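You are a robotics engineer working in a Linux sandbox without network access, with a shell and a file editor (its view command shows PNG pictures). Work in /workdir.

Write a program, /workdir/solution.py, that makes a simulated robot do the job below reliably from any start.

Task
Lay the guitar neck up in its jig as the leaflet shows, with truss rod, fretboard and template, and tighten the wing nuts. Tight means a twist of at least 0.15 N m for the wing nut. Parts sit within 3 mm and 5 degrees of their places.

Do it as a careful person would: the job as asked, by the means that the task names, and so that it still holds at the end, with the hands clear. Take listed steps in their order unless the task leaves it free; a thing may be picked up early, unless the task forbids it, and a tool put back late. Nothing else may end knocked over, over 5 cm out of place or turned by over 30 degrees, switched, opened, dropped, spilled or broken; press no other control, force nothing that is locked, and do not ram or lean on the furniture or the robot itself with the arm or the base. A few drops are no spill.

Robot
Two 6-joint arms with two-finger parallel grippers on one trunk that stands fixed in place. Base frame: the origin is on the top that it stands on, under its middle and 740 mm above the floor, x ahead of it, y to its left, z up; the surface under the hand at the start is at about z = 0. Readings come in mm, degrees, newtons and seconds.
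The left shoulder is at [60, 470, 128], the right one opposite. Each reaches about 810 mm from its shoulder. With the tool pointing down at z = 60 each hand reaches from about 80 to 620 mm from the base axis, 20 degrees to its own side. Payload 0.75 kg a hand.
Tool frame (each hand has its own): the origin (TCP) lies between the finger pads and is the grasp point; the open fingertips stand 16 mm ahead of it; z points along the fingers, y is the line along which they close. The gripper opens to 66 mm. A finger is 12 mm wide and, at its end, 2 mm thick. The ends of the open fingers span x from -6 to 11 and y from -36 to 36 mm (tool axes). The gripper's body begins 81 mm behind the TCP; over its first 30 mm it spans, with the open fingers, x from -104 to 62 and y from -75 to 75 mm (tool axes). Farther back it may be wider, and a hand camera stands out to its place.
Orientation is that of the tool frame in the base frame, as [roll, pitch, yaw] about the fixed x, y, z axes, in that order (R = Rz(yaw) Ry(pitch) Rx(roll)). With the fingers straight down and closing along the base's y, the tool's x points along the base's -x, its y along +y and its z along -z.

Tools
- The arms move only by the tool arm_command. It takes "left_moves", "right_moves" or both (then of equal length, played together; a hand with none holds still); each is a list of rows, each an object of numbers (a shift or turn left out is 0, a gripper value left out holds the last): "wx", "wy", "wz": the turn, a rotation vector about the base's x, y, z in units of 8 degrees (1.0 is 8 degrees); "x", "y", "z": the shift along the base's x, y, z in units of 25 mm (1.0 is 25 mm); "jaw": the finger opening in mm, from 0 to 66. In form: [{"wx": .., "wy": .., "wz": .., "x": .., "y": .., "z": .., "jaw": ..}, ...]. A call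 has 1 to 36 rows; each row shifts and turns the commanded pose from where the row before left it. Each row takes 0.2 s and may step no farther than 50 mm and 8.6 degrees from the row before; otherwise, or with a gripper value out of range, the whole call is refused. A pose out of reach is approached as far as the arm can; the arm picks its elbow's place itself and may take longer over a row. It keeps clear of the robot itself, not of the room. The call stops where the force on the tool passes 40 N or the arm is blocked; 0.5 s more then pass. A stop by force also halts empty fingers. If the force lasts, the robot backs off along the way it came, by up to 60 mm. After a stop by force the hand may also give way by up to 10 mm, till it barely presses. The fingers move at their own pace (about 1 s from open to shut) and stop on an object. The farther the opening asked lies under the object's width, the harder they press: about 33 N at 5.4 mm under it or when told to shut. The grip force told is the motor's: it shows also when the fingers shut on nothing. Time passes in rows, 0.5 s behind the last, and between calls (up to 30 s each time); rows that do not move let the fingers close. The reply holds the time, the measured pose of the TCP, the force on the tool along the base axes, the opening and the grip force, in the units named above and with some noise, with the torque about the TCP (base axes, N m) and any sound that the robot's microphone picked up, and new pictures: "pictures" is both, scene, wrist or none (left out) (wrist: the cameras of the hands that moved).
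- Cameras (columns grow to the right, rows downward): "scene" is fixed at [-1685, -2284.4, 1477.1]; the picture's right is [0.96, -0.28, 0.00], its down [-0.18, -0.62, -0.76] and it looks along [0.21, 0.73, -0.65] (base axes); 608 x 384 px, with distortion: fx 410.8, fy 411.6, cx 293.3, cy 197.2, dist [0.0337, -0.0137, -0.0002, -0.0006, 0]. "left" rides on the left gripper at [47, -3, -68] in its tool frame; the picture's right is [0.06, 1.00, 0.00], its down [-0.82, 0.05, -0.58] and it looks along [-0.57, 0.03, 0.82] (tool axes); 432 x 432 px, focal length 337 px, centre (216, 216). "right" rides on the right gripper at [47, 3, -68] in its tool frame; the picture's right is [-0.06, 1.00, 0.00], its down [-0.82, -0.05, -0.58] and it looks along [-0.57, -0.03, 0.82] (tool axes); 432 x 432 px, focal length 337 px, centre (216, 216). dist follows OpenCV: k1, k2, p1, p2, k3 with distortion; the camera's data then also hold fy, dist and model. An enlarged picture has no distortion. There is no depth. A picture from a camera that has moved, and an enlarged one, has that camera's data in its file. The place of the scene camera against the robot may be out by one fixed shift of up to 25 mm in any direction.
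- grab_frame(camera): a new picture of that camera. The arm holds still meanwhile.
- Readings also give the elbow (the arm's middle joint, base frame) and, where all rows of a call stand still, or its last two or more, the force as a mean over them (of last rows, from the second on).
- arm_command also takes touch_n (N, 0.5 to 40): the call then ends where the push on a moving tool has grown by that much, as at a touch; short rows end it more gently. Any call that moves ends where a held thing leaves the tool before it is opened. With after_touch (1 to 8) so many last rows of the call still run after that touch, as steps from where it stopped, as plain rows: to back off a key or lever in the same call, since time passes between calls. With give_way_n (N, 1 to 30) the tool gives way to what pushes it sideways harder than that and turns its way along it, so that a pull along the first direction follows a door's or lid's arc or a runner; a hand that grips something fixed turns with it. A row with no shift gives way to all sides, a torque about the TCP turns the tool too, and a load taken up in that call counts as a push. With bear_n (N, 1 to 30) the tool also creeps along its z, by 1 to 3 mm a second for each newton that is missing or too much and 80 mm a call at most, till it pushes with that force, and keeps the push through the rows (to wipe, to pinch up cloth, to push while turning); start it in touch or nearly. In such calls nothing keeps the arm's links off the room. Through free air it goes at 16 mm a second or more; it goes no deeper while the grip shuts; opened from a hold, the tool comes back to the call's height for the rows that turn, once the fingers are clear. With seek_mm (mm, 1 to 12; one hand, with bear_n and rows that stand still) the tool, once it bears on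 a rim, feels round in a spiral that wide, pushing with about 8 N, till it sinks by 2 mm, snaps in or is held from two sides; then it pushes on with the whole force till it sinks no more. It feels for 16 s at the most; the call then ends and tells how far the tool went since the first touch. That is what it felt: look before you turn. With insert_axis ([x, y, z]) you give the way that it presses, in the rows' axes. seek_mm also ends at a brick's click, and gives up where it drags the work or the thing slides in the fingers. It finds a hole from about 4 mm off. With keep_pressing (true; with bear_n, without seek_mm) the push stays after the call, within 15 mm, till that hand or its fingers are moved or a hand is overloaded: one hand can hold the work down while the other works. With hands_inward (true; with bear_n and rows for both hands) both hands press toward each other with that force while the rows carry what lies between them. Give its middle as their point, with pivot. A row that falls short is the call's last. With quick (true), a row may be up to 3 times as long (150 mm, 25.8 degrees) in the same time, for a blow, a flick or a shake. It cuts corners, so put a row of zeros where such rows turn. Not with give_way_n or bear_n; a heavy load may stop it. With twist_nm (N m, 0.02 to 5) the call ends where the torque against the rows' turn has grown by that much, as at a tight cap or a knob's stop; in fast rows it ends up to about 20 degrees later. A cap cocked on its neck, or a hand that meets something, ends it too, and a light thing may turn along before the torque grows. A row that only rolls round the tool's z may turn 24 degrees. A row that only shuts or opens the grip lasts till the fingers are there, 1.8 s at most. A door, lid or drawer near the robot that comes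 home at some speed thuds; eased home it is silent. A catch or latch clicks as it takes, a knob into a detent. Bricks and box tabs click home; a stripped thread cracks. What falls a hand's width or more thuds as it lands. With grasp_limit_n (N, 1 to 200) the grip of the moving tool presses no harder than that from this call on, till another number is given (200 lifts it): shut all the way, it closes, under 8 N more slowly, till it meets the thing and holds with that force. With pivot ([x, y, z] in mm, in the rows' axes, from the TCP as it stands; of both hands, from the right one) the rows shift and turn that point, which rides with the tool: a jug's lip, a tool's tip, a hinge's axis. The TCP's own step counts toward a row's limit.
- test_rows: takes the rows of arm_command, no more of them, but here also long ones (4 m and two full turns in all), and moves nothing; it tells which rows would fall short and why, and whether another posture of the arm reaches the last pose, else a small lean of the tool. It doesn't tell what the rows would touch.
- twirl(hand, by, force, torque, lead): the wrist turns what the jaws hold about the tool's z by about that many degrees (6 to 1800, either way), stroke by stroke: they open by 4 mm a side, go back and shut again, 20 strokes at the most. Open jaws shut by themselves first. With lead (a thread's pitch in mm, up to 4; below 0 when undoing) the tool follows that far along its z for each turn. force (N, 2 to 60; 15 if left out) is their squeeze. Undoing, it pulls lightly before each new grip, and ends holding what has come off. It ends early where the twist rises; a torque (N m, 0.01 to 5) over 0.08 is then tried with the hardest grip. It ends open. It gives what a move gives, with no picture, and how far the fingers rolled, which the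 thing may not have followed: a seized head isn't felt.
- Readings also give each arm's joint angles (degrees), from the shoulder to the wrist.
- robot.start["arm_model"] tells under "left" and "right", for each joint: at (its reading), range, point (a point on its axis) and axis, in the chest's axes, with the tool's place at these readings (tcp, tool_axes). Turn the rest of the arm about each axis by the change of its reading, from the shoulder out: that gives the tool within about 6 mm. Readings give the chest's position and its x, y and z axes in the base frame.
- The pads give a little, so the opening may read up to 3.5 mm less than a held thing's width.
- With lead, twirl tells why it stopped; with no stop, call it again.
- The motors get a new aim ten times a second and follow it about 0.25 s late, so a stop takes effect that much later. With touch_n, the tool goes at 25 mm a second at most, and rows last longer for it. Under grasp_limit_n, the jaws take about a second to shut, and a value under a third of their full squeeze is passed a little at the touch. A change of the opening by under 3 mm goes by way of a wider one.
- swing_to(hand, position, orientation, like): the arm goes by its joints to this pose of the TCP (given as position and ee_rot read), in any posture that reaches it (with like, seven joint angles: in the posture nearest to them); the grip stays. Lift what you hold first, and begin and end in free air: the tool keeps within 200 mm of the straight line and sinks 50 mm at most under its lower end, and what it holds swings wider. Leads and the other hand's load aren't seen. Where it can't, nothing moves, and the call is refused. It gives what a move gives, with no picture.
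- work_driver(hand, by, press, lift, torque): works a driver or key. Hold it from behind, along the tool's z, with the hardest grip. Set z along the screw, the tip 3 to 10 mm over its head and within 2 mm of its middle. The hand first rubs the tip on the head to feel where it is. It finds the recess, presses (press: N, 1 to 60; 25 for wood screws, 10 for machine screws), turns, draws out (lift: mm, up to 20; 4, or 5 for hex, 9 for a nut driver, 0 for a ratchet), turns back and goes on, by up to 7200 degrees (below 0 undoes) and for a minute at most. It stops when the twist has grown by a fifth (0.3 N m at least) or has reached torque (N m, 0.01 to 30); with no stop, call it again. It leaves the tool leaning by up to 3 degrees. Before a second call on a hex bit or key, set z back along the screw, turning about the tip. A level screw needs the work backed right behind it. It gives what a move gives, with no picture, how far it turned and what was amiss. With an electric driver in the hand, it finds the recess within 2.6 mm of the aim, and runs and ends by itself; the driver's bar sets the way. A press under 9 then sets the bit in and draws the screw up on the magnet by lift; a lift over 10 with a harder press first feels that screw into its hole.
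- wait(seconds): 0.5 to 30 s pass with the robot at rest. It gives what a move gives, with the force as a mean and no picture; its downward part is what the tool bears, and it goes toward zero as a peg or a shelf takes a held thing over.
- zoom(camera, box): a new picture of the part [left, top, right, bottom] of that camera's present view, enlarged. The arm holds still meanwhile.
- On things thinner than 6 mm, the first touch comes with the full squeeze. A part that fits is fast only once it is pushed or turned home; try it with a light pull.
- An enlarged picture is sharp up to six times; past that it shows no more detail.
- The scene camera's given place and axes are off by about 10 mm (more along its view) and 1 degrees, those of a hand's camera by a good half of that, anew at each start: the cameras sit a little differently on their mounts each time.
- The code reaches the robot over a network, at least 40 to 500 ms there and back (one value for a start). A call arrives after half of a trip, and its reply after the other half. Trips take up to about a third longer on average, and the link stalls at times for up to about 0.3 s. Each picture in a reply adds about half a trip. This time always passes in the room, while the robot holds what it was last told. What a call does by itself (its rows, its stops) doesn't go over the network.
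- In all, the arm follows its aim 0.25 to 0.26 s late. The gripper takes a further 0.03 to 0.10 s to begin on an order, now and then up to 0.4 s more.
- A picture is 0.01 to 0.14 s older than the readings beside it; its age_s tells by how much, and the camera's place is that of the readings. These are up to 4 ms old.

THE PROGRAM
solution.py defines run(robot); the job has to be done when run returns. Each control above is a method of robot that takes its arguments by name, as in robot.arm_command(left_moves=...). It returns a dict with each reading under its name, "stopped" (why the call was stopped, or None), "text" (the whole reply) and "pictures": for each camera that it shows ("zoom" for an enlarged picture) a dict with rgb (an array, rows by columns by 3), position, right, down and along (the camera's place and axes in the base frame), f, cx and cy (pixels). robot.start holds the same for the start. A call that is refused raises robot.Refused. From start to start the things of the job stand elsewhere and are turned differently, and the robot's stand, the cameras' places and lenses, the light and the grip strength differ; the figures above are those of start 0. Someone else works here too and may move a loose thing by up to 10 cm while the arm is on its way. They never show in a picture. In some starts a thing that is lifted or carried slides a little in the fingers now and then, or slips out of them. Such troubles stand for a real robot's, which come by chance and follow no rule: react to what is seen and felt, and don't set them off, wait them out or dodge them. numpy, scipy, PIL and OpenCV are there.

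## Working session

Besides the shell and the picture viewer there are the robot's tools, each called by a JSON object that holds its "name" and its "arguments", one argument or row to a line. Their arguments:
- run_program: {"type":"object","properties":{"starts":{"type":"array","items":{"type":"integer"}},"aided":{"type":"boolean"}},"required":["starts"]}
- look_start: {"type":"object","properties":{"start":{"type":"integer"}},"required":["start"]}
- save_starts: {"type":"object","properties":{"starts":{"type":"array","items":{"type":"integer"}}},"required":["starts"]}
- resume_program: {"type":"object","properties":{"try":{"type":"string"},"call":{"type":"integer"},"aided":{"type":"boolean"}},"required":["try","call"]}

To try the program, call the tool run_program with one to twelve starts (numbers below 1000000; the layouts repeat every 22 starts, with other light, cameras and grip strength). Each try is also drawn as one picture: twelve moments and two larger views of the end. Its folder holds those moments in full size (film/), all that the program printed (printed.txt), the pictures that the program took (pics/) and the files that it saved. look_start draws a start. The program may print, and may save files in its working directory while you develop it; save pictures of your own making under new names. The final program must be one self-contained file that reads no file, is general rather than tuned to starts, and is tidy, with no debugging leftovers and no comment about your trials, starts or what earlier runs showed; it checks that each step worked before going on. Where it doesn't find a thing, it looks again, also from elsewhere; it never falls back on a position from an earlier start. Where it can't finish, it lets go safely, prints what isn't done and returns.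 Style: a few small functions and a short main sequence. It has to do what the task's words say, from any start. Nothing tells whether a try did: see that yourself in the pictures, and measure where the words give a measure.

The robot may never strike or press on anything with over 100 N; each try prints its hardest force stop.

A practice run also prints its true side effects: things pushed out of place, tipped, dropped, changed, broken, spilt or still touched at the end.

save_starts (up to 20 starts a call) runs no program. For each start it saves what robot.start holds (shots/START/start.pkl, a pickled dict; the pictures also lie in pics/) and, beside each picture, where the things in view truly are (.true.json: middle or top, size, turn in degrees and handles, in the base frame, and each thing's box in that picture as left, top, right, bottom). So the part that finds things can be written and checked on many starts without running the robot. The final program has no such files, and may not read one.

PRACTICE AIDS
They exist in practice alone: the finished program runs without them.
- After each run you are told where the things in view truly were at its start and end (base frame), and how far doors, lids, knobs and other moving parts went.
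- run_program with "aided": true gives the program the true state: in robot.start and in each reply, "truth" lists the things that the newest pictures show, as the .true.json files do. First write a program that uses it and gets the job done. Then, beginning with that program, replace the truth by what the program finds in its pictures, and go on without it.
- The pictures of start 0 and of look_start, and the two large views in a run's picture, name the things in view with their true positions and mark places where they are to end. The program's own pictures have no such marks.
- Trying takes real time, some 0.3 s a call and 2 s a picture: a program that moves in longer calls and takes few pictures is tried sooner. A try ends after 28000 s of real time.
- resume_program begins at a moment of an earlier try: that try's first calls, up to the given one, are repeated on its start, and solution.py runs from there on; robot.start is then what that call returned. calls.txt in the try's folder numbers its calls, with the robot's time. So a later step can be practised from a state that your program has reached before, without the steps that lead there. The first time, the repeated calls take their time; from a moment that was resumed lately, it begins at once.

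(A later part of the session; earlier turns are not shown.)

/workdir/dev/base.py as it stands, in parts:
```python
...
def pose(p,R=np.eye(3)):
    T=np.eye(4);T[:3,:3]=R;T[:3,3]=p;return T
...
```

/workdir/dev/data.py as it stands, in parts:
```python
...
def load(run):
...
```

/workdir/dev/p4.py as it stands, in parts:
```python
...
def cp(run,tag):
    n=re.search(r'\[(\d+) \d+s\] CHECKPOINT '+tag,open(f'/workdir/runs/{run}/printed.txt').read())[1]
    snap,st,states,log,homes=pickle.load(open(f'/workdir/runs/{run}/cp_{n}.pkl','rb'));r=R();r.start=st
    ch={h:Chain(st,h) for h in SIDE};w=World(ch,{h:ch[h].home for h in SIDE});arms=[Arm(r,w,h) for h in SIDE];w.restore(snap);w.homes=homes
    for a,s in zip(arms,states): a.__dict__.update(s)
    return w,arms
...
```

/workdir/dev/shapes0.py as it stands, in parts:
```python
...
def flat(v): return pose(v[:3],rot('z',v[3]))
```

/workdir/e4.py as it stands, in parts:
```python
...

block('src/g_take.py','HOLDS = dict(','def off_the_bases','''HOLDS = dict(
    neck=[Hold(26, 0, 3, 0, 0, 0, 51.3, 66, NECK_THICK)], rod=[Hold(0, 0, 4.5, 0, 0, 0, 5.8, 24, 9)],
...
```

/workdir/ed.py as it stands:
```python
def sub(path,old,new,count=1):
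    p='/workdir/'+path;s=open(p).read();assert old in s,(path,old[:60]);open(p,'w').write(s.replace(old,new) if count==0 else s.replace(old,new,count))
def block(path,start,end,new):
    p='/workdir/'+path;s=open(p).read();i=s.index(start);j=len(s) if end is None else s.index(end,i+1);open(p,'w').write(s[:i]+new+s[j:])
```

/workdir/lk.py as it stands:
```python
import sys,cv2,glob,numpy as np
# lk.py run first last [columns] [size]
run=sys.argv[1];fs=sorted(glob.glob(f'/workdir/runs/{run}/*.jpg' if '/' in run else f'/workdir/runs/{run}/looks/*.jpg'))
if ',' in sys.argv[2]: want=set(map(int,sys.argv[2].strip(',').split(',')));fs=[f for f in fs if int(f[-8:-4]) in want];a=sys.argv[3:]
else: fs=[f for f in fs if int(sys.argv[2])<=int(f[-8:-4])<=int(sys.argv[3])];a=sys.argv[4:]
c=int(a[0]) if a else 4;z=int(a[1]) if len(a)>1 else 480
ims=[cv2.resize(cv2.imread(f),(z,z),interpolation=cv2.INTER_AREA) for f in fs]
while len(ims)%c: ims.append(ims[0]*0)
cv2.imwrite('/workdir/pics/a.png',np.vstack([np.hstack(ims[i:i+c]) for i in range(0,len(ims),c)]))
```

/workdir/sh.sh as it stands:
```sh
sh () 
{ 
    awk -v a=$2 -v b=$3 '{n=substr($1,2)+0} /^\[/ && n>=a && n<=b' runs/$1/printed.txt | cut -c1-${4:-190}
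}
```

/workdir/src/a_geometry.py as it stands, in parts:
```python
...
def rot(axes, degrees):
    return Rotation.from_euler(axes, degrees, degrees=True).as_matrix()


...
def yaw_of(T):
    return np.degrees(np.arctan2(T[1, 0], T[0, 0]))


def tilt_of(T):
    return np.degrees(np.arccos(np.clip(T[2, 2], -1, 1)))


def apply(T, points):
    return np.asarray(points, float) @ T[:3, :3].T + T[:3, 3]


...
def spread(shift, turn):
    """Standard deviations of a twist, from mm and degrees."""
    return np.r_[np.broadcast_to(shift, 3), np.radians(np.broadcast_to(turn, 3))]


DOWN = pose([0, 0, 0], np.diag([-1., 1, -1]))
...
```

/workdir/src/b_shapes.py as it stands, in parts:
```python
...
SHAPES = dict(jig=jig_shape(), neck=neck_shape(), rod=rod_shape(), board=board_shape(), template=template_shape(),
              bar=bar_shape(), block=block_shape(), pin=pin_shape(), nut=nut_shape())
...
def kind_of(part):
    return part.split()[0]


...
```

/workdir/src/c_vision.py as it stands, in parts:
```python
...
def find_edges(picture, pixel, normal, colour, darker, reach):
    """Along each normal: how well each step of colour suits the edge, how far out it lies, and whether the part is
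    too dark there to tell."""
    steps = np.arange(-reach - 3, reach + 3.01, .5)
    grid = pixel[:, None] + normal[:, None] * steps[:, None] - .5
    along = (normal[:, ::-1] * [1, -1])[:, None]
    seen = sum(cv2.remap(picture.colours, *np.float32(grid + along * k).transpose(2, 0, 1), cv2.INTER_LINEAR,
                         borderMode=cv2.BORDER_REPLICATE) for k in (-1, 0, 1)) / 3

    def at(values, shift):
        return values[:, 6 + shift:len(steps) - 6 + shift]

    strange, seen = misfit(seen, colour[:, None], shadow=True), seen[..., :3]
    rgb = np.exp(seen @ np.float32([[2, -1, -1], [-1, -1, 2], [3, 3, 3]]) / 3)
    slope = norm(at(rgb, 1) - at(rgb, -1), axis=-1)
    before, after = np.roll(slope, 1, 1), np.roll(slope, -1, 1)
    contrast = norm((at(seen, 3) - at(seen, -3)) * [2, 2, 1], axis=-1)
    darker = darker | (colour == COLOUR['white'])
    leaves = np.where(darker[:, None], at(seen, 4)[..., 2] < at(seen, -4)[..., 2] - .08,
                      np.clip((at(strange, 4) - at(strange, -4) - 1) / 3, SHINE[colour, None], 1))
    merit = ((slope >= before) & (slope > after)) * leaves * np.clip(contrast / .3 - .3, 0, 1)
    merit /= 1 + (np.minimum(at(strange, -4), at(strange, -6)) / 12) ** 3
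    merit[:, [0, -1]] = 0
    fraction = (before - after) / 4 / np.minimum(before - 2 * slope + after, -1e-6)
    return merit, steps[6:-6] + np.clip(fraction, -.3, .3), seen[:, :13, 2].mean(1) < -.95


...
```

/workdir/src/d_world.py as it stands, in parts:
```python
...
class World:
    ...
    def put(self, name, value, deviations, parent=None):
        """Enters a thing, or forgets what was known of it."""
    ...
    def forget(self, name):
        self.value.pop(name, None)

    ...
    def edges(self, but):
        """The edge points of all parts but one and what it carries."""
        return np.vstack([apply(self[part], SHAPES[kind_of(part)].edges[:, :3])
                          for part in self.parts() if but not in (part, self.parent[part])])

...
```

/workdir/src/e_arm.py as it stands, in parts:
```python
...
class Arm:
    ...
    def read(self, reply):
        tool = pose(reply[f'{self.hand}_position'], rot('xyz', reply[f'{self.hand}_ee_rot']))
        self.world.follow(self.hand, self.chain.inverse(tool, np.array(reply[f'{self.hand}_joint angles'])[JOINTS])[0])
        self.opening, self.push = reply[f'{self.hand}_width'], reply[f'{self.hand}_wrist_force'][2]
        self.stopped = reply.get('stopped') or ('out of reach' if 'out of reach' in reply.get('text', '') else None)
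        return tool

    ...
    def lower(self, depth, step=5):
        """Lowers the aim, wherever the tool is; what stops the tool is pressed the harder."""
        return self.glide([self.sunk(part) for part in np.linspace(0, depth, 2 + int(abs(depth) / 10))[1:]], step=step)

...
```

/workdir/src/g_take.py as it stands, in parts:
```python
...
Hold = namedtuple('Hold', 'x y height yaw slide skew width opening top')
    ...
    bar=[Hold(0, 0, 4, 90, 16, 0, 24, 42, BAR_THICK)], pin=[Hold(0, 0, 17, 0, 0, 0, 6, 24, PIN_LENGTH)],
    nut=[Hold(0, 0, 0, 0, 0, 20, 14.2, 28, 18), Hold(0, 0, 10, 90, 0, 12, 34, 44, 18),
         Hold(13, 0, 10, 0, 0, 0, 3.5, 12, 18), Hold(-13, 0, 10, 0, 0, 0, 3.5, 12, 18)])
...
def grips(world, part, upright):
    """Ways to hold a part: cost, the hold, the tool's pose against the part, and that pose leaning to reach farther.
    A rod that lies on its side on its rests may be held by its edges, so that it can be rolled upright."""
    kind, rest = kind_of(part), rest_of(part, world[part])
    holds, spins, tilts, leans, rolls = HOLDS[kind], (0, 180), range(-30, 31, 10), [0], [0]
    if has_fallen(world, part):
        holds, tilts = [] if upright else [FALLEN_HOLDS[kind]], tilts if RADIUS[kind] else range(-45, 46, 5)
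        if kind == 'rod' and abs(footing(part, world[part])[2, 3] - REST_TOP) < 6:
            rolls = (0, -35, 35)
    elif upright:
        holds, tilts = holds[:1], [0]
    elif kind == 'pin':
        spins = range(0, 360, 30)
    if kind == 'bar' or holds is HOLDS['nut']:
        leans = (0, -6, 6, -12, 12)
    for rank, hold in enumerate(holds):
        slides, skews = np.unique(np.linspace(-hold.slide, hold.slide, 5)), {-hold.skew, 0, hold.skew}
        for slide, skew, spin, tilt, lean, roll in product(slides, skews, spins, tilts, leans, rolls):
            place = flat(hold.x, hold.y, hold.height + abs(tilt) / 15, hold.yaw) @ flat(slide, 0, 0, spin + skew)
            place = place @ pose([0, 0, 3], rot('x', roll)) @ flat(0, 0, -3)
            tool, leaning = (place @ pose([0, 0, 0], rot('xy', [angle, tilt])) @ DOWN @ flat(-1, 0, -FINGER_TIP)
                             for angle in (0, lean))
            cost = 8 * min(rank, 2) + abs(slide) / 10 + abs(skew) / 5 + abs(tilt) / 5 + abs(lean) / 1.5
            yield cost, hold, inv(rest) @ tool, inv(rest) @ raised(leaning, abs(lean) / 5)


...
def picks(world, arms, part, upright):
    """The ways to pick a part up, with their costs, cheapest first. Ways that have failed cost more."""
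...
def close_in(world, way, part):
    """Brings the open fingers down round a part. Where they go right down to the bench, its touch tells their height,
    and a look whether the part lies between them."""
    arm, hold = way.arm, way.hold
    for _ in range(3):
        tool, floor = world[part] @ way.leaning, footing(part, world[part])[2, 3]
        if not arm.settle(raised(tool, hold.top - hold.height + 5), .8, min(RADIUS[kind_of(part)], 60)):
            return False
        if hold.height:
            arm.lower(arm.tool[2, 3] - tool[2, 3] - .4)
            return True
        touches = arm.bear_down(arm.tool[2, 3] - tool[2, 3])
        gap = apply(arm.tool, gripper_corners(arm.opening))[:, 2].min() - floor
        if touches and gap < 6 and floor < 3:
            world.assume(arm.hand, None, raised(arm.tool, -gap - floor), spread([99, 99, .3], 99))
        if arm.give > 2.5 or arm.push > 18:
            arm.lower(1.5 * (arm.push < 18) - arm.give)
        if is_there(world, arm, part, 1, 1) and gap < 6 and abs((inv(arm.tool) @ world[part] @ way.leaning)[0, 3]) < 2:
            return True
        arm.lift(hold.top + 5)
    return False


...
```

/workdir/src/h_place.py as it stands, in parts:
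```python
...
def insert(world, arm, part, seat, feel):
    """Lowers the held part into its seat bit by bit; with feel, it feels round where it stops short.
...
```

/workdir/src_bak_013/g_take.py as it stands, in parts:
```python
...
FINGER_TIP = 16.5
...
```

```bash
cd /workdir && python3 lk.py 026_start3 441,444,453,455,457,459,485,525 4 480; grep -E "guesses|search|sweep" runs/026_start3/printed.txt | tail -40 | cut -c1-220; grep -hE "plan (nut|pin).*\('" runs/02[2356]_start*/printed.txt | awk '{print $3,$4,$5,$11,$12,$13,$15,$17}' | awk '$5!="14.2," && $5!="6,"'
```

```text
[441 855s] sweep 0.57 [-2  7] (0.0,0.0,0.0 yaw 4.00 tilt 0.00)
[444 860s] sweep 0.63 [ 0 -1] (0.0,0.0,0.0 yaw 0.00 tilt 0.00)
[457 879s] search 0.57:76,413,174 0.56:52,364,84 0.36:97,421,42 0.34:-65,352,-102 0.29:-79,271,35 0.28:212,322,-33
[457 879s] guesses nut 3 (51.5,363.5,0.0 yaw 83.57 tilt 0.00) (-65.5,351.5,0.0 yaw -102.32 tilt 0.00)
[459 882s] sweep 0.39 [  1 -23] (0.0,0.0,0.0 yaw -4.00 tilt 0.00)
[459 882s] sweep 0.39 [  1 -23] (0.0,0.0,0.0 yaw -4.00 tilt 0.00)
[461 887s] sweep 0.09 [-8  2] (0.0,0.0,0.0 yaw 12.00 tilt 0.00)
[461 887s] sweep 0.16 [-16   2] (-9.0,4.4,6.9 yaw 64.00 tilt 90.00)
[483 926s] search 0.85:178,489,91 0.71:308,-286,-33 0.67:605,285,-144 0.65:598,658,-33 0.63:281,-378,153 0.63:52,370,-102
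[483 926s] guesses nut 3 (308.0,-286.5,0.0 yaw -32.68 tilt 0.00) (605.0,285.0,0.0 yaw -144.11 tilt 0.00) (597.5,658.5,0.0 yaw -32.68 tilt 0.00) (281.0,-378.0,0.0 yaw 153.21 tilt 0.00) (273.5,648.0,0.0 yaw 167.14 tilt 0.0
[485 937s] sweep 0.26 [16 -6] (0.0,0.0,0.0 yaw 24.00 tilt 0.00)
[485 937s] sweep 0.26 [15 32] (-2.4,-8.3,10.9 yaw 164.00 tilt 120.00)
[488 944s] sweep 0.24 [-10  12] (0.0,0.0,0.0 yaw -32.00 tilt 0.00)
[488 944s] sweep 0.32 [-43  25] (-7.4,-6.7,6.9 yaw 132.00 tilt 90.00)
[490 948s] sweep 0.23 [-3 35] (0.0,0.0,0.0 yaw 44.00 tilt 0.00)
[490 948s] sweep 0.29 [40 38] (-7.4,6.7,6.9 yaw 48.00 tilt 90.00)
[494 957s] sweep 0.26 [-6 34] (0.0,0.0,0.0 yaw 24.00 tilt 0.00)
[494 957s] sweep 0.26 [-6 34] (0.0,0.0,0.0 yaw 24.00 tilt 0.00)
[497 964s] sweep 0.19 [-8 21] (0.0,0.0,0.0 yaw 4.00 tilt 0.00)
[497 964s] sweep 0.23 [-15  17] (-5.6,-6.6,10.9 yaw 140.00 tilt 120.00)
[499 970s] sweep 0.25 [-9 19] (0.0,0.0,0.0 yaw -4.00 tilt 0.00)
[499 970s] sweep 0.32 [-22  -8] (2.1,9.8,6.9 yaw -12.00 tilt 90.00)
[501 975s] sweep 0.06 [  6 -20] (0.0,0.0,0.0 yaw 16.00 tilt 0.00)
[501 975s] sweep 0.10 [ -8 -27] (-6.4,-7.7,6.9 yaw 140.00 tilt 90.00)
[523 1012s] search 0.92:178,489,91 0.72:370,-354,-88 0.70:158,436,-102 0.68:281,-378,-33 0.67:602,658,153 0.65:602,285,-158
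[523 1012s] guesses nut 3 (369.5,-354.0,0.0 yaw -88.39 tilt 0.00) (281.0,-378.0,0.0 yaw -32.68 tilt 0.00) (602.0,658.5,0.0 yaw 153.21 tilt 0.00) (602.0,285.0,0.0 yaw -158.04 tilt 0.00) (327.5,651.0,0.0 yaw -137.14 tilt 0
[525 1023s] sweep 0.08 [ -3 -12] (0.0,0.0,0.0 yaw 8.00 tilt 0.00)
[525 1023s] sweep 0.11 [ 29 -48] (-5.3,-8.5,6.9 yaw 148.00 tilt 90.00)
[527 1028s] sweep 0.26 [ 4 15] (0.0,0.0,0.0 yaw 24.00 tilt 0.00)
[527 1028s] sweep 0.27 [16 26] (-1.8,-8.5,10.9 yaw 168.00 tilt 120.00)
[530 1034s] sweep 0.24 [35 48] (0.0,0.0,0.0 yaw 40.00 tilt 0.00)
[530 1034s] sweep 0.28 [49 24] (6.9,-7.2,6.9 yaw -136.00 tilt 90.00)
[532 1039s] sweep 0.26 [ 4 28] (0.0,0.0,0.0 yaw -28.00 tilt 0.00)
[532 1039s] sweep 0.30 [-39  24] (-5.3,-8.5,6.9 yaw 148.00 tilt 90.00)
[534 1045s] sweep 0.20 [-24  37] (0.0,0.0,0.0 yaw -32.00 tilt 0.00)
[534 1045s] sweep 0.25 [  5 -10] (1.4,-9.9,6.9 yaw -172.00 tilt 90.00)
[536 1050s] sweep 0.19 [ 38 -24] (0.0,0.0,0.0 yaw 44.00 tilt 0.00)
[536 1050s] sweep 0.28 [48 19] (6.4,-7.7,6.9 yaw -140.00 tilt 90.00)
[538 1055s] sweep 0.19 [8 2] (0.0,0.0,0.0 yaw 64.00 tilt 0.00)
[538 1055s] sweep 0.27 [-10   9] (1.2,8.6,10.9 yaw -8.00 tilt 120.00)
plan nut 3 ('left', 34, '(0.0,6.6,26.5 90.00 20.00)',
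plan nut 3 ('left', 3.5, '(12.0,0.0,26.5 180.00 0.00)',
plan nut 3 ('left', 34, '(-0.0,-3.9,26.7 -90.00 10.00)',
plan nut 1 ('left', 34, '(-0.0,-3.9,26.7 -90.00 10.00)',
plan nut 2 ('left', 34, '(-0.8,-3.8,26.7 -102.00 10.00)',
plan nut 3 ('left', 34, '(-1.9,8.9,25.8 102.00 30.00)',
```

View /workdir/pics/a.png

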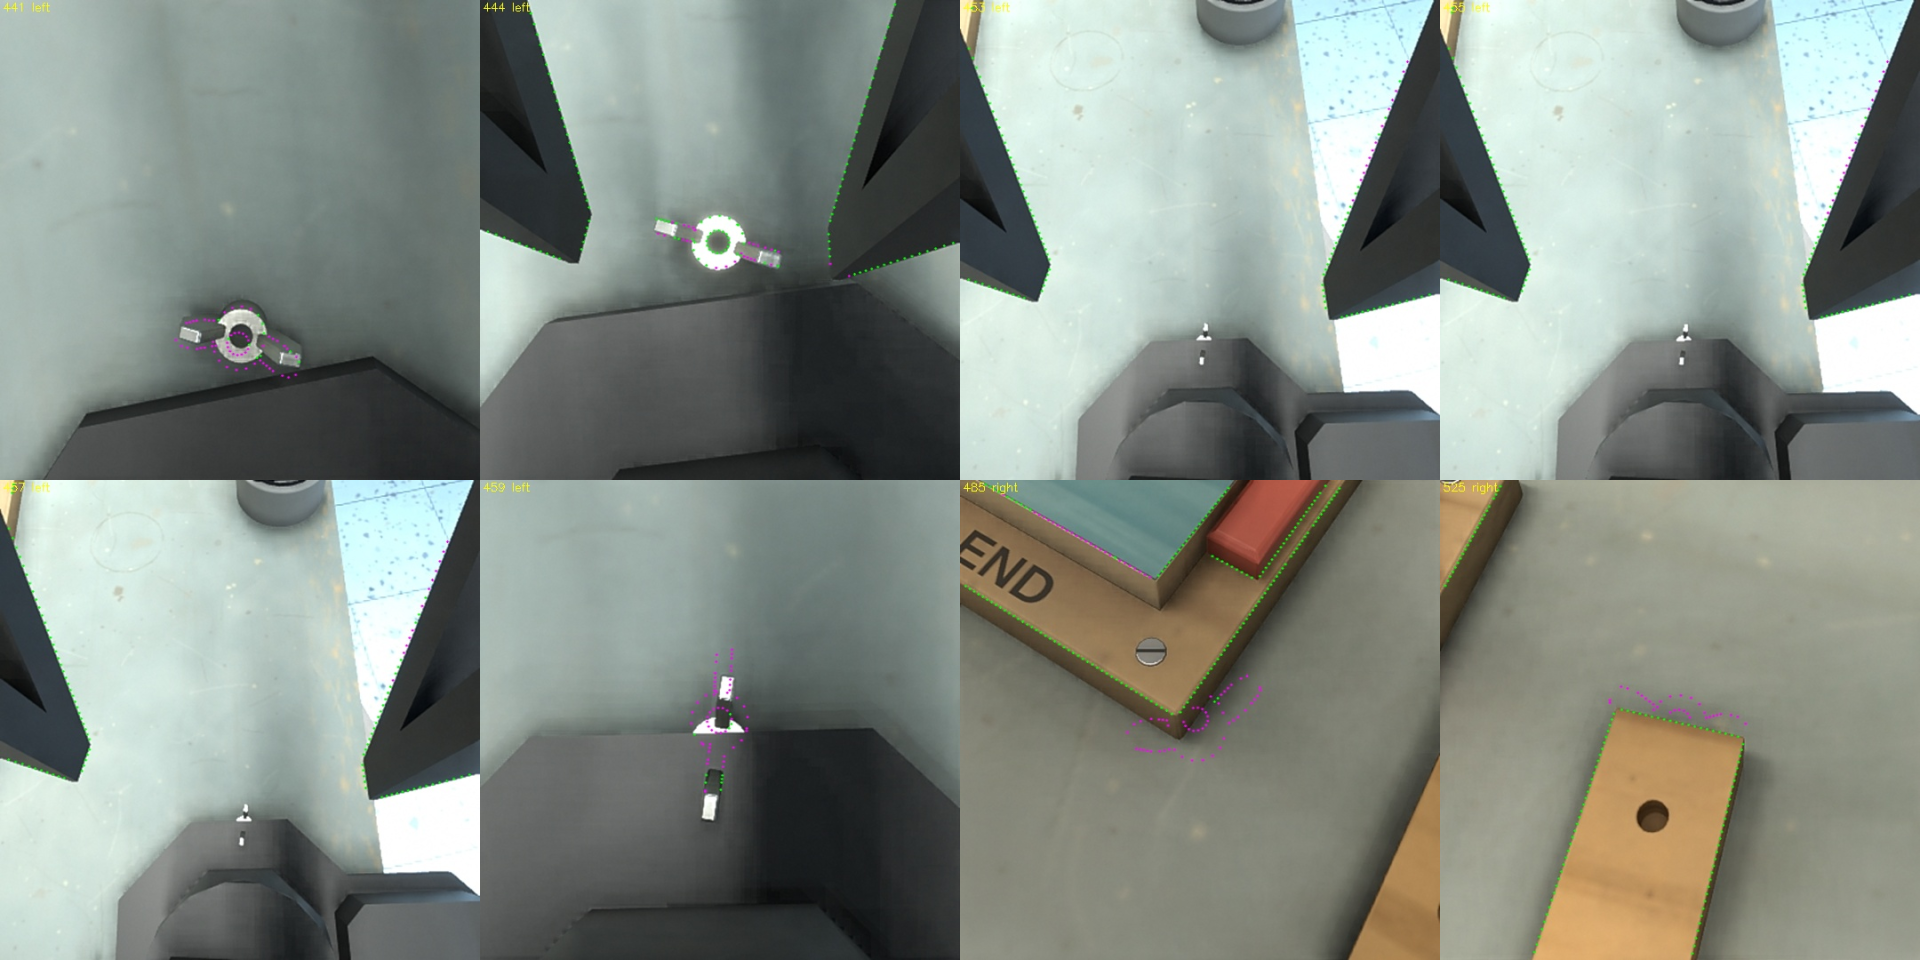

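```bash
cd /workdir && cp -r src src_bak_026 && cat dev/reg.py dev/cmp.py dev/p4.py; ls dev; ls runs | tr '\n' ' '
```

```text
# reg.py out.pkl glob... : shares and poses for stored looks
exec(open('/workdir/dev/sv.py').read())
import os
from multiprocessing import Pool
cv2.setNumThreads(1)
def one(f):
    run,n=f.split('/')[-3],int(f[-8:-4]);w,p=look(run,n);r=w.see(p)
    return (run,n),{k:(v,w.relative(k,(p.hand,'camera'))[0],w.parent[k]) for k,v in r.items() if v is not None}
fs=sorted(f for g in sys.argv[2:] for f in glob.glob(f'/workdir/runs/{g}/looks/*.pkl'))
with Pool(2) as P: R=dict(P.map(one,fs,8))
pickle.dump(R,open(sys.argv[1],'wb'))
exec(open('/workdir/dev/lib.py').read())
from collections import defaultdict
A,B=(pickle.load(open(f,'rb')) for f in sys.argv[1:3]);S=defaultdict(list)
for key in A:
    for k in A[key]:
        if k in B.get(key,{}):
            a,b=A[key][k],B[key][k];c=SHAPES[kind_of(k)].edges[:,:3];d=abs(apply(a[1],c)-apply(b[1],c)).max()
            S[kind_of(k),a[2] in SIDE].append((a[0],b[0],d))
            if (a[2] in SIDE and d>1) or (b[0]<a[0]-.2 and a[0]>.35 and b[0]<.4): print(key,k,a[2],f'{a[0]:.2f} {b[0]:.2f} d {d:.1f}')
for k,v in sorted(S.items()): v=np.array(v);print(k,len(v),'mean',v[:,:2].mean(0),'fail',(v[:,:2]<.35).sum(0),'d50/95',np.percentile(v[:,2],[50,95]))
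exec(open('/workdir/dev/lib.py').read())
import re
class R: pass
def cp(run,tag):
    n=re.search(r'\[(\d+) \d+s\] CHECKPOINT '+tag,open(f'/workdir/runs/{run}/printed.txt').read())[1]
    snap,st,states,log,homes=pickle.load(open(f'/workdir/runs/{run}/cp_{n}.pkl','rb'));r=R();r.start=st
    ch={h:Chain(st,h) for h in SIDE};w=World(ch,{h:ch[h].home for h in SIDE});arms=[Arm(r,w,h) for h in SIDE];w.restore(snap);w.homes=homes
    for a,s in zip(arms,states): a.__dict__.update(s)
    return w,arms
def show(w,part,p):
    if p is None: return 'None'
    a,b=w[part]@p.leaning,p.target@p.grip
    return f"{p.arm.hand[0]} pick lean{np.degrees(np.arcsin(a[2,1])):.0f} tilt{np.degrees(np.arcsin(a[2,0])):.0f} put lean{np.degrees(np.arcsin(b[2,1])):.0f} res{tilt_of(p.target):.0f}@{p.target[0,3]:.0f}"
if len(sys.argv)==1:
  for d in sorted(glob.glob('/workdir/runs/02[23]_*')):
    run=d.split('/')[-1]
    try: w,arms=cp(run,'neck')
    except Exception as e: continue
    home=w['rod'];w.homes['rod']=[home];out=[];t=time.time()
    for T in (home@FALLEN['rod'][0],flat(0,0,-12)@flat(-250,0,0)@home@FALLEN['rod'][0],w['neck']@flat(-90,12,22)@FALLEN['rod'][0]):
        w.put('rod',T,spread(1,1));out.append(show(w,'rod',plan(w,arms,'rod',middle_spots(w,'rod'))))
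    w.forget('rod')
    for yaw in (0,50,100):
        w.put('bar 0',flat(*w['bar 0'][:2,3],0,yaw)@FALLEN['bar'][0],spread(1,1));out.append(show(w,'bar 0',plan(w,arms,'bar 0',middle_spots(w,'bar 0'))))
    print(run,home[:2,3].round(),w['jig'][:2,3].round(),' | '.join(out),f'{time.time()-t:.0f}s')
a1.py
a2.py
a3.py
a4.py
a5.py
a6.py
a7.py
a8.py
a9.py
align.py
b1.py
b2.py
b3.py
b4.py
ba.pkl
ba.py
base.py
c1.py
c10.py
c2.py
c3.py
c4.py
c5.py
c6.py
c7.py
c8.py
c9.py
cams.pkl
cmp.py
data.py
dbg.py
e1.py
e2.py
e3.py
e4.py
e5.py
e6.py
e7.py
fake.py
lib.py
mast.pkl
n5.py
obs.pkl
p1.py
p2.py
p3.py
p4.py
p5.py
plot.py
probe.pkl
probe2.pkl
reg.py
shapes0.py
starts.py
sv.py
sv0.pkl
sv1.pkl
sv10.pkl
sv2.pkl
sv3.pkl
sv4.pkl
sv5.pkl
sv6.pkl
sv7.pkl
sv8.pkl
sv9.pkl
t1.py
t10.py
t2.py
t3.py
t4.py
t5.py
t6.py
t7.py
t8.py
t9.py
tpl.npy
u1.py
u2.py
u3.py
u4.py
u5.py
u6.py
v1.py
v2.py
v3.py
v4.py
v5.py
vis.py
w1.py
w2.py
w3.py
w4.py
w5.py
x1.py
x2.py
x3.py
x4.py
x5.py
x6.py
x7.py
x8.py
x9.py
y1.py
y2.py
y3.py
y4.py
z1.py
z2.py
z3.py
z4.py
z5.py
z6.py
z7.py
z8.py
002_start1 004_start0 005_start0 005_start1 005_start10 005_start2 005_start3 005_start4 005_start5 005_start6 005_start7 005_start8 005_start9 006_start0 006_start22 006_start44 006_start66 007_start2 008_start2 008_start5 009_start2 009_start5 010_start2 011_start2 011_start5 012_start0 012_start2 012_start4 012_start8 013_start0 013_start1 013_start12 013_start2 014_start2 015_start3 015_start5 015_start7 015_start9 016_start3 016_start5 016_start7 016_start9 017_start3 018_start19 018_start2 018_start3 018_start8 019_start0 019_start19 019_start3 019_start8 020_start1 020_start12 020_start20 020_start21 021_start20 021_start21 022_start1 022_start12 022_start19 022_start21 023_start12 023_start13 023_start14 023_start15 023_start17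 023_start20 023_start4 023_start9 024_start17 025_start13 025_start17 025_start20 025_start4 026_start0 026_start10 026_start2 026_start3 026_start5 026_start6 026_start7 026_start8 
```

```bash
cd /workdir && . ./sh.sh; sh 026_start10 436 462 200; grep -lE "plan nut.*\('(left|right)', 34" runs/0[12]*_start*/printed.txt; for f in $(grep -lE "plan nut.*\('(left|right)', (34|3.5)" runs/0[12]*_start*/printed.txt); do echo $f; grep -E "plan nut.*\('(left|right)', (34|3.5)|TAKEN nut|cannot be gripped" $f | grep -A1 -E "34,|3\.5," | cut -c1-170; done
```

```text
[436 714s] CHECKPOINT started nut 2 cpu 127
[436 714s] plan nut 3 (125.0,21.0,0.0 yaw -158.04 tilt 0.00) ('left', 14.2, '(-1.0,0.0,16.5 yaw 180.00 tilt 0.00)', '(320.5,172.2,68.1 yaw -89.53 tilt 0.02)')
[436 714s] plan nut 1 (107.0,292.5,0.0 yaw -144.11 tilt 0.00) ('left', 14.2, '(-0.9,0.3,16.5 yaw 160.00 tilt 0.00)', '(320.5,172.2,68.1 yaw -89.53 tilt 0.02)')
[436 714s] plan nut 0 (159.5,346.5,0.0 yaw 104.46 tilt 0.00) None
[436 714s] plan nut 1 (107.0,292.5,0.0 yaw -144.11 tilt 0.00) ('left', 14.2, '(-0.9,0.3,16.5 yaw 160.00 tilt 0.00)', '(320.5,172.2,68.1 yaw -89.53 tilt 0.02)')
[438 718s] look left 
[438 718s] sweep 0.53 [ 6 -2] (0.0,0.0,0.0 yaw 0.00 tilt 0.00)
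[438 718s]    nut True None (105.9,294.0,-0.0 yaw -144.11 tilt 0.00)
[438 718s]     TRUE nut 1 [109.0, 294.0, 9.0] yaw 35.0 tilt 0 z [0.0, 18.0] est (105.9,294.0,-0.0 yaw -144.11 tilt 0.00)
[439 721s] jaw 28 tool [107.24 291.05 151.89] give [-0.47 -2.26  1.78  0.25  0.29 -0.2 ] F [1.4, -3.3, 2.2] M [0.02, -0.02, 0.01] w 28.0
[441 722s] look left 
[441 722s] sweep 0.51 [-1 -1] (0.0,0.0,0.0 yaw 0.00 tilt 0.00)
[441 722s]    nut True None (105.7,293.6,-0.0 yaw -144.11 tilt 0.00)
[441 722s]     TRUE nut 1 [109.0, 294.0, 9.0] yaw 35.0 tilt 0 z [0.0, 18.0] est (105.7,293.6,-0.0 yaw -144.11 tilt 0.00)
[444 728s] settle left [ 0.27 -0.48 -0.06  0.04  0.18 -0.02] lag [-0.03 -0.13  0.04 -0.35  0.04  0.02]
[445 730s] lower 26.1 tool [106.81 294.2   15.83] give [-0.95 -0.23  2.11  0.12  0.12 -0.05] F [-0.6, 2.8, 17.3] M [-0.03, 0.18, -0.14] w 26.9
[445 730s] found at left [ 0.    0.   -0.74  0.    0.    0.  ]
[446 730s] look left 
[446 730s] sweep 0.41 [0 0] (0.0,0.0,0.0 yaw 0.00 tilt 0.00)
[446 730s] sweep 0.41 [0 0] (0.0,0.0,0.0 yaw 0.00 tilt 0.00)
[446 730s]    nut True None (106.0,293.1,-0.0 yaw -144.11 tilt 0.00)
[446 730s]     TRUE nut 1 [109.0, 294.0, 9.0] yaw 35.0 tilt 0 z [0.0, 18.0] est (106.0,293.1,-0.0 yaw -144.11 tilt 0.00)
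[446 730s] close in True [ 0.2   0.24 -0.14 -0.    0.3   0.32]
[447 733s] NOTE arm_command stopped in row 1 (left hand): the force on the tool passed its limit at 40 N (the readings are from after the stop); the commanded pose is now the measured one stopped in r
[447 733s] MISHAP Slipped slips from the fingers in arrive < send < set_jaw < take < fetch < pick_for < start_nut < persist < fit_nuts < run < <module> < _run_cod
[447 733s] MISHAP Mishap cannot be gripped in take < fetch < pick_for < start_nut < persist < fit_nuts < run < <module> < _run_code < _run_module_as_main
[448 734s] jaw 28 tool [107.89 292.87  16.5 ] give [ 0.4  -0.1   0.1   0.04 -0.2   0.1 ] F [0.4, 1.9, 0.9] M [-0.07, 0.03, -0.03] w 27.4
[449 736s] lift 45.0 tool [109.87 288.11  66.37] give [-1.26  2.31 -4.43  1.02  0.13 -0.27] F [0.1, -0.7, -3.5] M [-0.09, 0.02, -0.02] w 27.7
[452 740s] look left jig:1.00 neck:0.00 board:0.63
[454 742s] look left jig:0.83 neck:0.00 board:0.72
[456 743s] look left jig:0.87 neck:0.00 board:0.73
[456 743s] search 0.97:106,292,42 0.90:155,345,98 0.39:98,370,28 0.32:76,364,-179 0.32:142,408,-137 0.31:245,304,77
[456 743s] guesses nut 1 (105.8,292.2,0.0 yaw 41.79 tilt 0.00) (98.3,370.2,0.0 yaw 27.86 tilt 0.00) (75.8,364.2,0.0 yaw -178.93 tilt 0.00) (245.3,304.2,0.0 yaw 76.61 tilt 0.00)
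[458 746s] look left 
[458 746s] sweep 0.58 [ 1 -5] (0.0,0.0,0.0 yaw -4.00 tilt 0.00)
[458 746s]    nut True None (105.7,293.4,-0.0 yaw 37.79 tilt 0.00)
[458 746s] VISIT nut 1 True
[458 746s] FOUND AGAIN nut 1 (105.7,293.4,-0.0 yaw 37.79 tilt 0.00) TRUE nut 1 [109.0, 294.0, 9.0] yaw 37.0 tilt 0 z [0.0, 18.0] est (105.7,293.4,-0.0 yaw 37.79 tilt 0.00)
[458 746s] plan nut 1 (105.7,293.4,-0.0 yaw 37.79 tilt 0.00) ('left', 14.2, '(-0.9,0.3,16.5 yaw 160.00 tilt 0.00)', '(320.5,172.1,68.1 yaw -89.53 tilt 0.02)')
[460 749s] look left 
[460 749s] sweep 0.56 [1 1] (0.0,0.0,0.0 yaw 0.00 tilt 0.00)
[460 749s]    nut True None (105.6,293.1,-0.0 yaw 37.79 tilt 0.00)
[460 749s]     TRUE nut 1 [109.0, 294.0, 9.0] yaw 37.0 tilt 0 z [0.0, 18.0] est (105.6,293.1,-0.0 yaw 37.79 tilt 0.00)
[461 752s] jaw 28 tool [102.79 297.14 145.21] give [-1.5   4.14 -4.76  0.82  0.56  0.69] F [-1.2, 2.4, -1.5] M [0.06, 0.01, 0.03] w 27.8
runs/018_start3/printed.txt
runs/019_start0/printed.txt
runs/019_start3/printed.txt
runs/023_start12/printed.txt
runs/025_start13/printed.txt
runs/026_start0/printed.txt
runs/026_start3/printed.txt
runs/018_start3/printed.txt
[448 849s] plan nut 3 (50.0,352.5,0.0 yaw 153.21 tilt 0.00) ('left', 34, '(-3.4,8.9,27.9 yaw 90.00 tilt 32.10)', '(200.0,0.0,0.0 yaw 90.00 tilt 0.00)')
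runs/019_start0/printed.txt
[457 789s] plan nut 1 (105.5,321.0,0.0 yaw -171.96 tilt 0.00) ('left', 34, '(0.0,3.9,26.7 yaw 90.00 tilt 10.00)', '(200.0,0.0,0.0 yaw 90.00 tilt 0.00)')
[523 913s] plan nut 2 (179.0,529.5,0.0 yaw -46.61 tilt 0.00) ('left', 34, '(1.4,6.4,26.5 yaw 78.00 tilt 20.00)', '(200.0,0.0,0.0 yaw 120.00 tilt 0.00)')
runs/019_start3/printed.txt
[485 920s] plan nut 3 (50.0,351.0,0.0 yaw 153.21 tilt 0.00) ('left', 34, '(-1.9,8.9,25.8 yaw 102.00 tilt 30.00)', '(200.0,0.0,0.0 yaw 90.00 tilt 0.00)')
[553 1054s] plan nut 2 (174.5,489.0,0.0 yaw -88.39 tilt 0.00) ('left', 34, '(0.0,9.1,25.8 yaw 90.00 tilt 30.00)', '(200.0,0.0,0.0 yaw 90.00 tilt 0.00)')
runs/023_start12/printed.txt
[492 892s] plan nut 3 (293.0,43.5,0.0 yaw 90.54 tilt 0.00) ('left', 34, '(0.0,6.6,26.5 yaw 90.00 tilt 20.00)', '(200.0,0.0,0.0 yaw -60.00 tilt 0.00)')
[494 898s] plan nut 3 (294.4,38.7,0.0 yaw 114.54 tilt 0.00) ('left', 3.5, '(12.0,0.0,26.5 yaw 180.00 tilt 0.00)', '(200.0,0.0,0.0 yaw 0.00 tilt 0.00)')
[504 922s] TAKEN nut 3
runs/025_start13/printed.txt
[504 924s] plan nut 3 (198.5,516.0,0.0 yaw 104.46 tilt 0.00) ('left', 34, '(-0.0,-3.9,26.7 yaw -90.00 tilt 10.00)', '(200.0,0.0,0.0 yaw 90.00 tilt 0.00)')
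[514 941s] TAKEN nut 3
runs/026_start0/printed.txt
[488 826s] plan nut 1 (105.5,322.5,0.0 yaw 13.93 tilt 0.00) ('left', 34, '(-0.0,-3.9,26.7 yaw -90.00 tilt 10.00)', '(200.0,0.0,0.0 yaw 90.00 tilt 0.00)')
[502 848s] TAKEN nut 1
--
[568 981s] plan nut 2 (180.5,531.0,0.0 yaw 132.32 tilt 0.00) ('left', 34, '(-0.8,-3.8,26.7 yaw -102.00 tilt 10.00)', '(200.0,0.0,0.0 yaw 120.00 tilt 0.00)')
[578 998s] TAKEN nut 2
runs/026_start3/printed.txt
[439 851s] plan nut 3 (50.0,352.5,0.0 yaw 153.21 tilt 0.00) ('left', 34, '(-1.9,8.9,25.8 yaw 102.00 tilt 30.00)', '(200.0,0.0,0.0 yaw 150.00 tilt 0.00)')
[448 868s] MISHAP Mishap cannot be gripped in take < fetch < pick_for < start_nut < persist < fit_nuts < run < <module> < _run_code < _run_module_as_main
```

```bash
cd /workdir && (OMP_NUM_THREADS=1 nohup python3 dev/reg.py /tmp/base.pkl '026_start[0356]' 025_start17 > /tmp/reg.log 2>&1 &); grep -h -B1 "found at \(left\|right\)" runs/02[56]_*/printed.txt | grep lower | sed 's/.*give \[\(.*\)\] F \[\(.*\)\] M.*/\1 | \2/' | awk '{print $3, $NF}' | sort -k2 -n | tr '\n' ';'; echo; grep -h "jaw 0" runs/02[56]_*/printed.txt | sed 's/.*F \[\(.*\)\] M.*/\1/' | awk '{print $NF}' | sort -n | tail -20 | tr '\n' ' '; cat dev/base.py | head -40
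```

```text
3.55 7.1;3.2 7.2;2.06 7.9;2.8 7.9;2.84 7.9;2.83 8.2;2.79 8.6;3.97 8.9;2.99 9.1;2.31 9.2;2.47 9.3;3.43 9.4;3.59 10.1;4.57 10.2;2.43 10.3;2.66 10.3;2.48 10.6;3.49 10.6;3.75 10.6;2.98 10.8;3.82 10.8;4.26 10.9;2.78 11.1;4.26 11.2;2.88 11.7;3.57 11.7;4.45 12.0;2.94 12.2;3.93 12.2;4.68 12.5;3.84 13.1;3.83 13.4;4.63 13.4;4.72 13.4;5.29 13.6;6.09 15.1;2.75 15.2;4.75 15.4;3.61 15.6;3.98 15.6;2.76 15.7;2.64 16.0;3.07 16.1;2.6 16.2;3.36 16.2;4.92 16.3;2.71 16.4;3.03 16.6;3.6 16.9;3.23 17.1;2.11 17.3;5.45 17.8;2.96 17.9;4.21 18.0;3.32 18.2;2.17 19.8;2.69 20.9;3. 21.4;3.13 21.6;3.26 23.0;4.74 23.4;3.39 24.1;2.66 27.0;4.84 34.8;
9.1 9.2 9.3 9.4 10.4 10.6 10.7 10.8 10.8 11.0 11.1 11.3 12.1 12.6 12.8 13.3 13.4 15.9 17.0 23.0 import numpy as np, pickle, time, cv2
from scipy.spatial.transform import Rotation as Rot
np.set_printoptions(precision=2,suppress=True,linewidth=200)
DOWN=np.diag([-1.,1,-1])
def rot(ax,a): return Rot.from_euler(ax,a,degrees=True).as_matrix()
def pose(p,R=np.eye(3)):
    T=np.eye(4);T[:3,:3]=R;T[:3,3]=p;return T
inv=np.linalg.inv
J=[0,1,3,4,5,6]
class Kin:
    def __init__(s,start,h):
        m=start['arm_model'][h]; c=np.array(start['chest position'])
        s.q0=np.array(m['at'])[J]; s.rng=np.array(m['range'])[J]; s.pt=np.array(m['point'])[J]+c
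        s.ax=np.array(m['axis'])[J]; s.ax/=np.linalg.norm(s.ax,axis=1)[:,None]
        s.T0=pose(np.array(m['tcp'])+c,Rot.from_matrix(np.array(m['tool_axes']).T).as_matrix())
    def fk(s,q,jac=False):
        T=np.eye(4);A=[];P=[]
        for a,p,d in zip(s.ax,s.pt,np.radians(q-s.q0)):
            A.append(T[:3,:3]@a);P.append(T[:3,:3]@p+T[:3,3])
            R=cv2.Rodrigues(a*d)[0];T=T@pose(p-R@p,R)
        T=T@s.T0
        if not jac: return T
        A=np.array(A);P=np.array(P)
        return T,np.vstack([np.cross(A,T[:3,3]-P).T,A.T]),P
    def ik(s,T,q):
        q=np.array(q,float)
        for i in range(40):
            F,Jc,_=s.fk(q,True)
            e=np.r_[T[:3,3]-F[:3,3],200*cv2.Rodrigues(T[:3,:3]@F[:3,:3].T)[0].ravel()]
            if np.linalg.norm(e)<.05: break
            Jc[3:]*=200
            d=np.degrees(np.linalg.solve(Jc.T@Jc+100*np.eye(6),Jc.T@e)); d*=min(1,25/abs(d).max())
            q=np.clip(q+d,s.rng[:,0],s.rng[:,1])
        return q,np.linalg.norm(e)
def reading(r,h): return pose(r[h+'_position'],rot('xyz',r[h+'_ee_rot']))
def rows(T0,T1,step=30,turn=6,n=None):
    d=T1[:3,3]-T0[:3,3]; w=Rot.from_matrix(T1[:3,:3]@T0[:3,:3].T).as_rotvec(degrees=True)
    n=n or int(max(1,np.ceil(np.linalg.norm(d)/step),np.ceil(np.linalg.norm(w)/turn)))
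    return [dict(zip(('x','y','z','wx','wy','wz'),map(float,[*(d/n/25),*(w/n/8)]))) for _ in range(n)]
class Bot:
```

```bash
cd /workdir && cat > /tmp/p6.py <<'E'
import sys
sys.argv=['x','no']
exec(open('/workdir/dev/p4.py').read())
w,arms=cp('026_start3','started nut 0')
w.forget('nut 2')
def tryall(tag):
    print(tag)
    for r in (98,108,118,130,145):
        out=[]
        for ang in (-95,-45,10):
            s=''
            for yaw in range(0,180,20):
                w.put('nut 3',flat(60+r*np.cos(np.radians(ang)),470+r*np.sin(np.radians(ang)),0,ang+yaw),spread(1,1))
                best=None
                for cost,way in picks(w,arms,'nut 3',False)[:1]:
                    if cost<np.inf: best=way
                if best is None: s+=' ---- ';continue
                g=best.leaning@DOWN
                sk=(yaw_of(g)-best.hold.yaw+90)%180-90
                s+=f" {dict([(14.2,'H'),(34,'T'),(3.5,'w')])[best.hold.width]}{tilt_of(g):2.0f}{'s' if abs(sk)>8 else '.' if abs(sk)>3 else ' '} "
            out.append(s)
        print(r,'|'.join(out))
tryall('now')
E
OMP_NUM_THREADS=1 python3 /tmp/p6.py
```

```text
now
98  ----  ----  ----  ----  ----  ----  ----  ----  ---- | ----  ----  ----  ----  ----  ----  ----  ----  ---- | ----  ----  ----  ----  ----  ----  ----  ----  ---- 
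108  w30   w30   w32   ----  ----  ----  ----  w32   w30  | w30   w30   w31   ----  ----  ----  ----  w31   w30  | w30   w30   w31   ----  ----  ----  ----  w31   w30  
118  w20   w30   H30s  T30s  T30   T30   T30s  H30s  w30  | w20   w30   H30s  T30s  T30   T30   T30s  H30s  w30  | w20   w30   H30s  T30s  T30   T30   T30s  H30s  w30  
130  H20   H20s  H30s  T30s  T20s  T20s  T30s  H30s  H20s | H20   H20s  H30s  T30s  T20s  T20s  T30s  H30s  H20s | H20   H20s  H30s  T30s  T20s  T20s  T30s  H30s  H20s 
145  H20   H20   H30   H30s  T10   T10   H30s  H30   H20  | H20   H20   H30   H30s  T10   T10   H30s  H30   H20  | H20   H20   H30   H30s  T10   T10   H30s  H30   H20  
```

```bash
cd /workdir && cat > /tmp/e1.py <<'E'
import sys; sys.path.insert(0,'/workdir')
from ed import *
g='src/g_take.py'
sub(g,"Hold(0, 0, 10, 90, 0, 12, 34, 44, 18)","Hold(0, 0, 10, 90, 0, 5, 34, 44, 18)")
sub(g,"""        spins = range(0, 360, 30)
    if kind""","""        spins = range(0, 360, 30)
    elif kind == 'nut':
        tilts = range(-40, 41, 10)
    if kind""")
sub(g,"""            place = flat(hold.x, hold.y, hold.height + abs(tilt) / 15, hold.yaw) @ flat(slide, 0, 0, spin + skew)
            place = place @ pose([0, 0, 3], rot('x', roll)) @ flat(0, 0, -3)
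            tool, leaning = (place @ pose([0, 0, 0], rot('xy', [angle, tilt])) @ DOWN @ flat(-1, 0, -FINGER_TIP)
                             for angle in (0, lean))
""","""            place = flat(hold.x, hold.y, hold.height + abs(tilt) / 18, hold.yaw) @ flat(slide, 0, 0, spin + skew)
            place = place @ pose([0, 0, 3], rot('x', roll))
            tool, leaning = (place @ pose([0, 0, 0], rot('xy', [angle, tilt])) @ DOWN @ flat(-1, 0, 3 - FINGER_TIP)
                             for angle in (0, lean))
""")
sub(g,"""        if arm.give > 2.5 or arm.push > 18:
            arm.lower(1.5 * (arm.push < 18) - arm.give)""","""        if arm.give > 2.5 or arm.push > 15:
            arm.lower(1.5 * (arm.push < 15) - arm.give)""")
E
python3 /tmp/e1.py; OMP_NUM_THREADS=1 python3 /tmp/p6.py; cat /tmp/reg.log; ls -la /tmp/base.pkl
```

```text
now
98  ----  ----  ----  ----  ----  ----  ----  ----  ---- | ----  ----  ----  ----  ----  ----  ----  ----  ---- | ----  ----  ----  ----  ----  ----  ----  ----  ---- 
108  w30   w40   w40   ----  ----  ----  ----  w40   w40  | w30   w40   w40   ----  ----  ----  ----  w40   w40  | w30   w40   w40   ----  ----  ----  ----  w40   w40  
118  w20   w30   H40s  T41.  T30.  T30.  T41.  H40s  w30  | w20   w30   H40s  T41.  T30.  T30.  T41.  H40s  w30  | w20   w30   H40s  T41.  T30.  T30.  T41.  H40s  w30  
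130  H20   H20s  H30s  T30.  T20.  T20.  T30.  H30s  H20s | H20   H20s  H30s  T30.  T20.  T20.  T30.  H30s  H20s | H20   H20s  H30s  T30.  T20.  T20.  T30.  H30s  H20s 
145  H20   H20   H20s  H30s  T10   T10   H30s  H20s  H20  | H20   H20   H20s  H30s  T10   T10   H30s  H20s  H20  | H20   H20   H20s  H30s  T10   T10   H30s  H20s  H20  
-rw-r--r-- 1 agent agent 310858 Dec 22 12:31 /tmp/base.pkl
```

```bash
cd /workdir; pgrep -f reg.py; cat > /tmp/e2.py <<'E'
import sys; sys.path.insert(0,'/workdir')
from ed import *
c='src/c_vision.py'
sub(c,'''how far out it lies, and whether the part is
    too dark there to tell."""''','''how far out it lies, and whether the part or
    its shadow is too dark there to tell."""''')
sub(c,"""    return merit, steps[6:-6] + np.clip(fraction, -.3, .3), seen[:, :13, 2].mean(1) < -.95
""","""    too_dark = (seen[:, :13, 2].mean(1) < -.95) | (seen[:, -10:-7, 2].mean(1) < -.75)
    return merit, steps[6:-6] + np.clip(fraction, -.3, .3), too_dark
""")
E
python3 /tmp/e2.py; time OMP_NUM_THREADS=1 python3 dev/reg.py /tmp/b.pkl '026_start[0356]' 025_start17; python3 dev/cmp.py /tmp/base.pkl /tmp/b.pkl; cat > dev/cmp2.py <<'E'
exec(open('/workdir/dev/lib.py').read())
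A,B=(pickle.load(open(f,'rb')) for f in sys.argv[1:3])
for key in A:
    for k in A[key]:
        if k in B.get(key,{}):
            a,b=A[key][k],B[key][k];c=SHAPES[kind_of(k)].edges[:,:3];d=abs(apply(a[1],c)-apply(b[1],c)).max()
            if (a[0]>.35)!=(b[0]>.35): print(key,k,a[2],f'{a[0]:.2f} {b[0]:.2f} d {d:.1f}')
E
python3 dev/cmp2.py /tmp/base.pkl /tmp/b.pkl
```

```text
('025_start17', 743) bar 0 jig 0.73 0.04 d 2.1
('026_start0', 291) bar 0 left 0.84 1.00 d 1.7
('bar', False) 297 mean [0.86 0.88] fail [15 13] d50/95 [0.   0.01]
('bar', True) 22 mean [0.97 1.  ] fail [0 0] d50/95 [0.   0.01]
('block', False) 45 mean [0.84 0.84] fail [3 3] d50/95 [0. 0.]
('board', False) 224 mean [0.88 0.9 ] fail [4 3] d50/95 [0.   0.02]
('board', True) 26 mean [0.93 0.94] fail [0 0] d50/95 [0. 0.]
('jig', False) 364 mean [0.76 0.78] fail [33 28] d50/95 [0.   0.01]
('neck', False) 243 mean [0.88 0.88] fail [12 12] d50/95 [0.   0.01]
('neck', True) 34 mean [0.89 0.89] fail [0 0] d50/95 [0. 0.]
('pin', False) 52 mean [0.87 0.87] fail [4 4] d50/95 [0. 0.]
('pin', True) 26 mean [0.9  0.97] fail [0 0] d50/95 [0.   0.05]
('rod', False) 80 mean [0.79 0.94] fail [11  2] d50/95 [0.   2.08]
('rod', True) 34 mean [0.98 0.99] fail [0 0] d50/95 [0. 0.]
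('template', False) 84 mean [0.82 0.82] fail [14 14] d50/95 [0. 0.]
('template', True) 6 mean [0.85 0.85] fail [0 0] d50/95 [0.   0.01]
('025_start17', 198) rod neck 0.03 1.00 d 0.3
('025_start17', 667) bar 0 jig 0.11 0.47 d 0.5
('025_start17', 737) jig None 0.08 0.50 d 0.4
('025_start17', 743) jig None 0.18 0.43 d 2.5
('025_start17', 743) board neck 0.06 1.00 d 2.2
('025_start17', 743) bar 0 jig 0.73 0.04 d 2.1
('026_start0', 70) jig None 0.35 0.41 d 0.4
('026_start0', 144) rod neck 0.17 1.00 d 0.4
('026_start0', 147) rod neck 0.20 1.00 d 0.3
('026_start0', 344) jig None 0.23 1.00 d 1.0
('026_start0', 485) jig None 0.08 1.00 d 0.1
('026_start0', 605) bar 0 jig 0.30 1.00 d 0.1
('026_start3', 167) rod neck 0.04 1.00 d 0.8
('026_start3', 183) rod neck 0.04 1.00 d 0.3
('026_start3', 336) bar 1 jig 0.22 0.75 d 0.2
('026_start5', 161) rod None 0.24 0.94 d 2.1
('026_start5', 171) rod None 0.24 0.97 d 3.5
('026_start5', 181) rod None 0.24 0.88 d 2.1
('026_start5', 191) rod None 0.24 0.97 d 4.1
real	0m37.740s
user	1m9.297s
sys	0m2.174s
```

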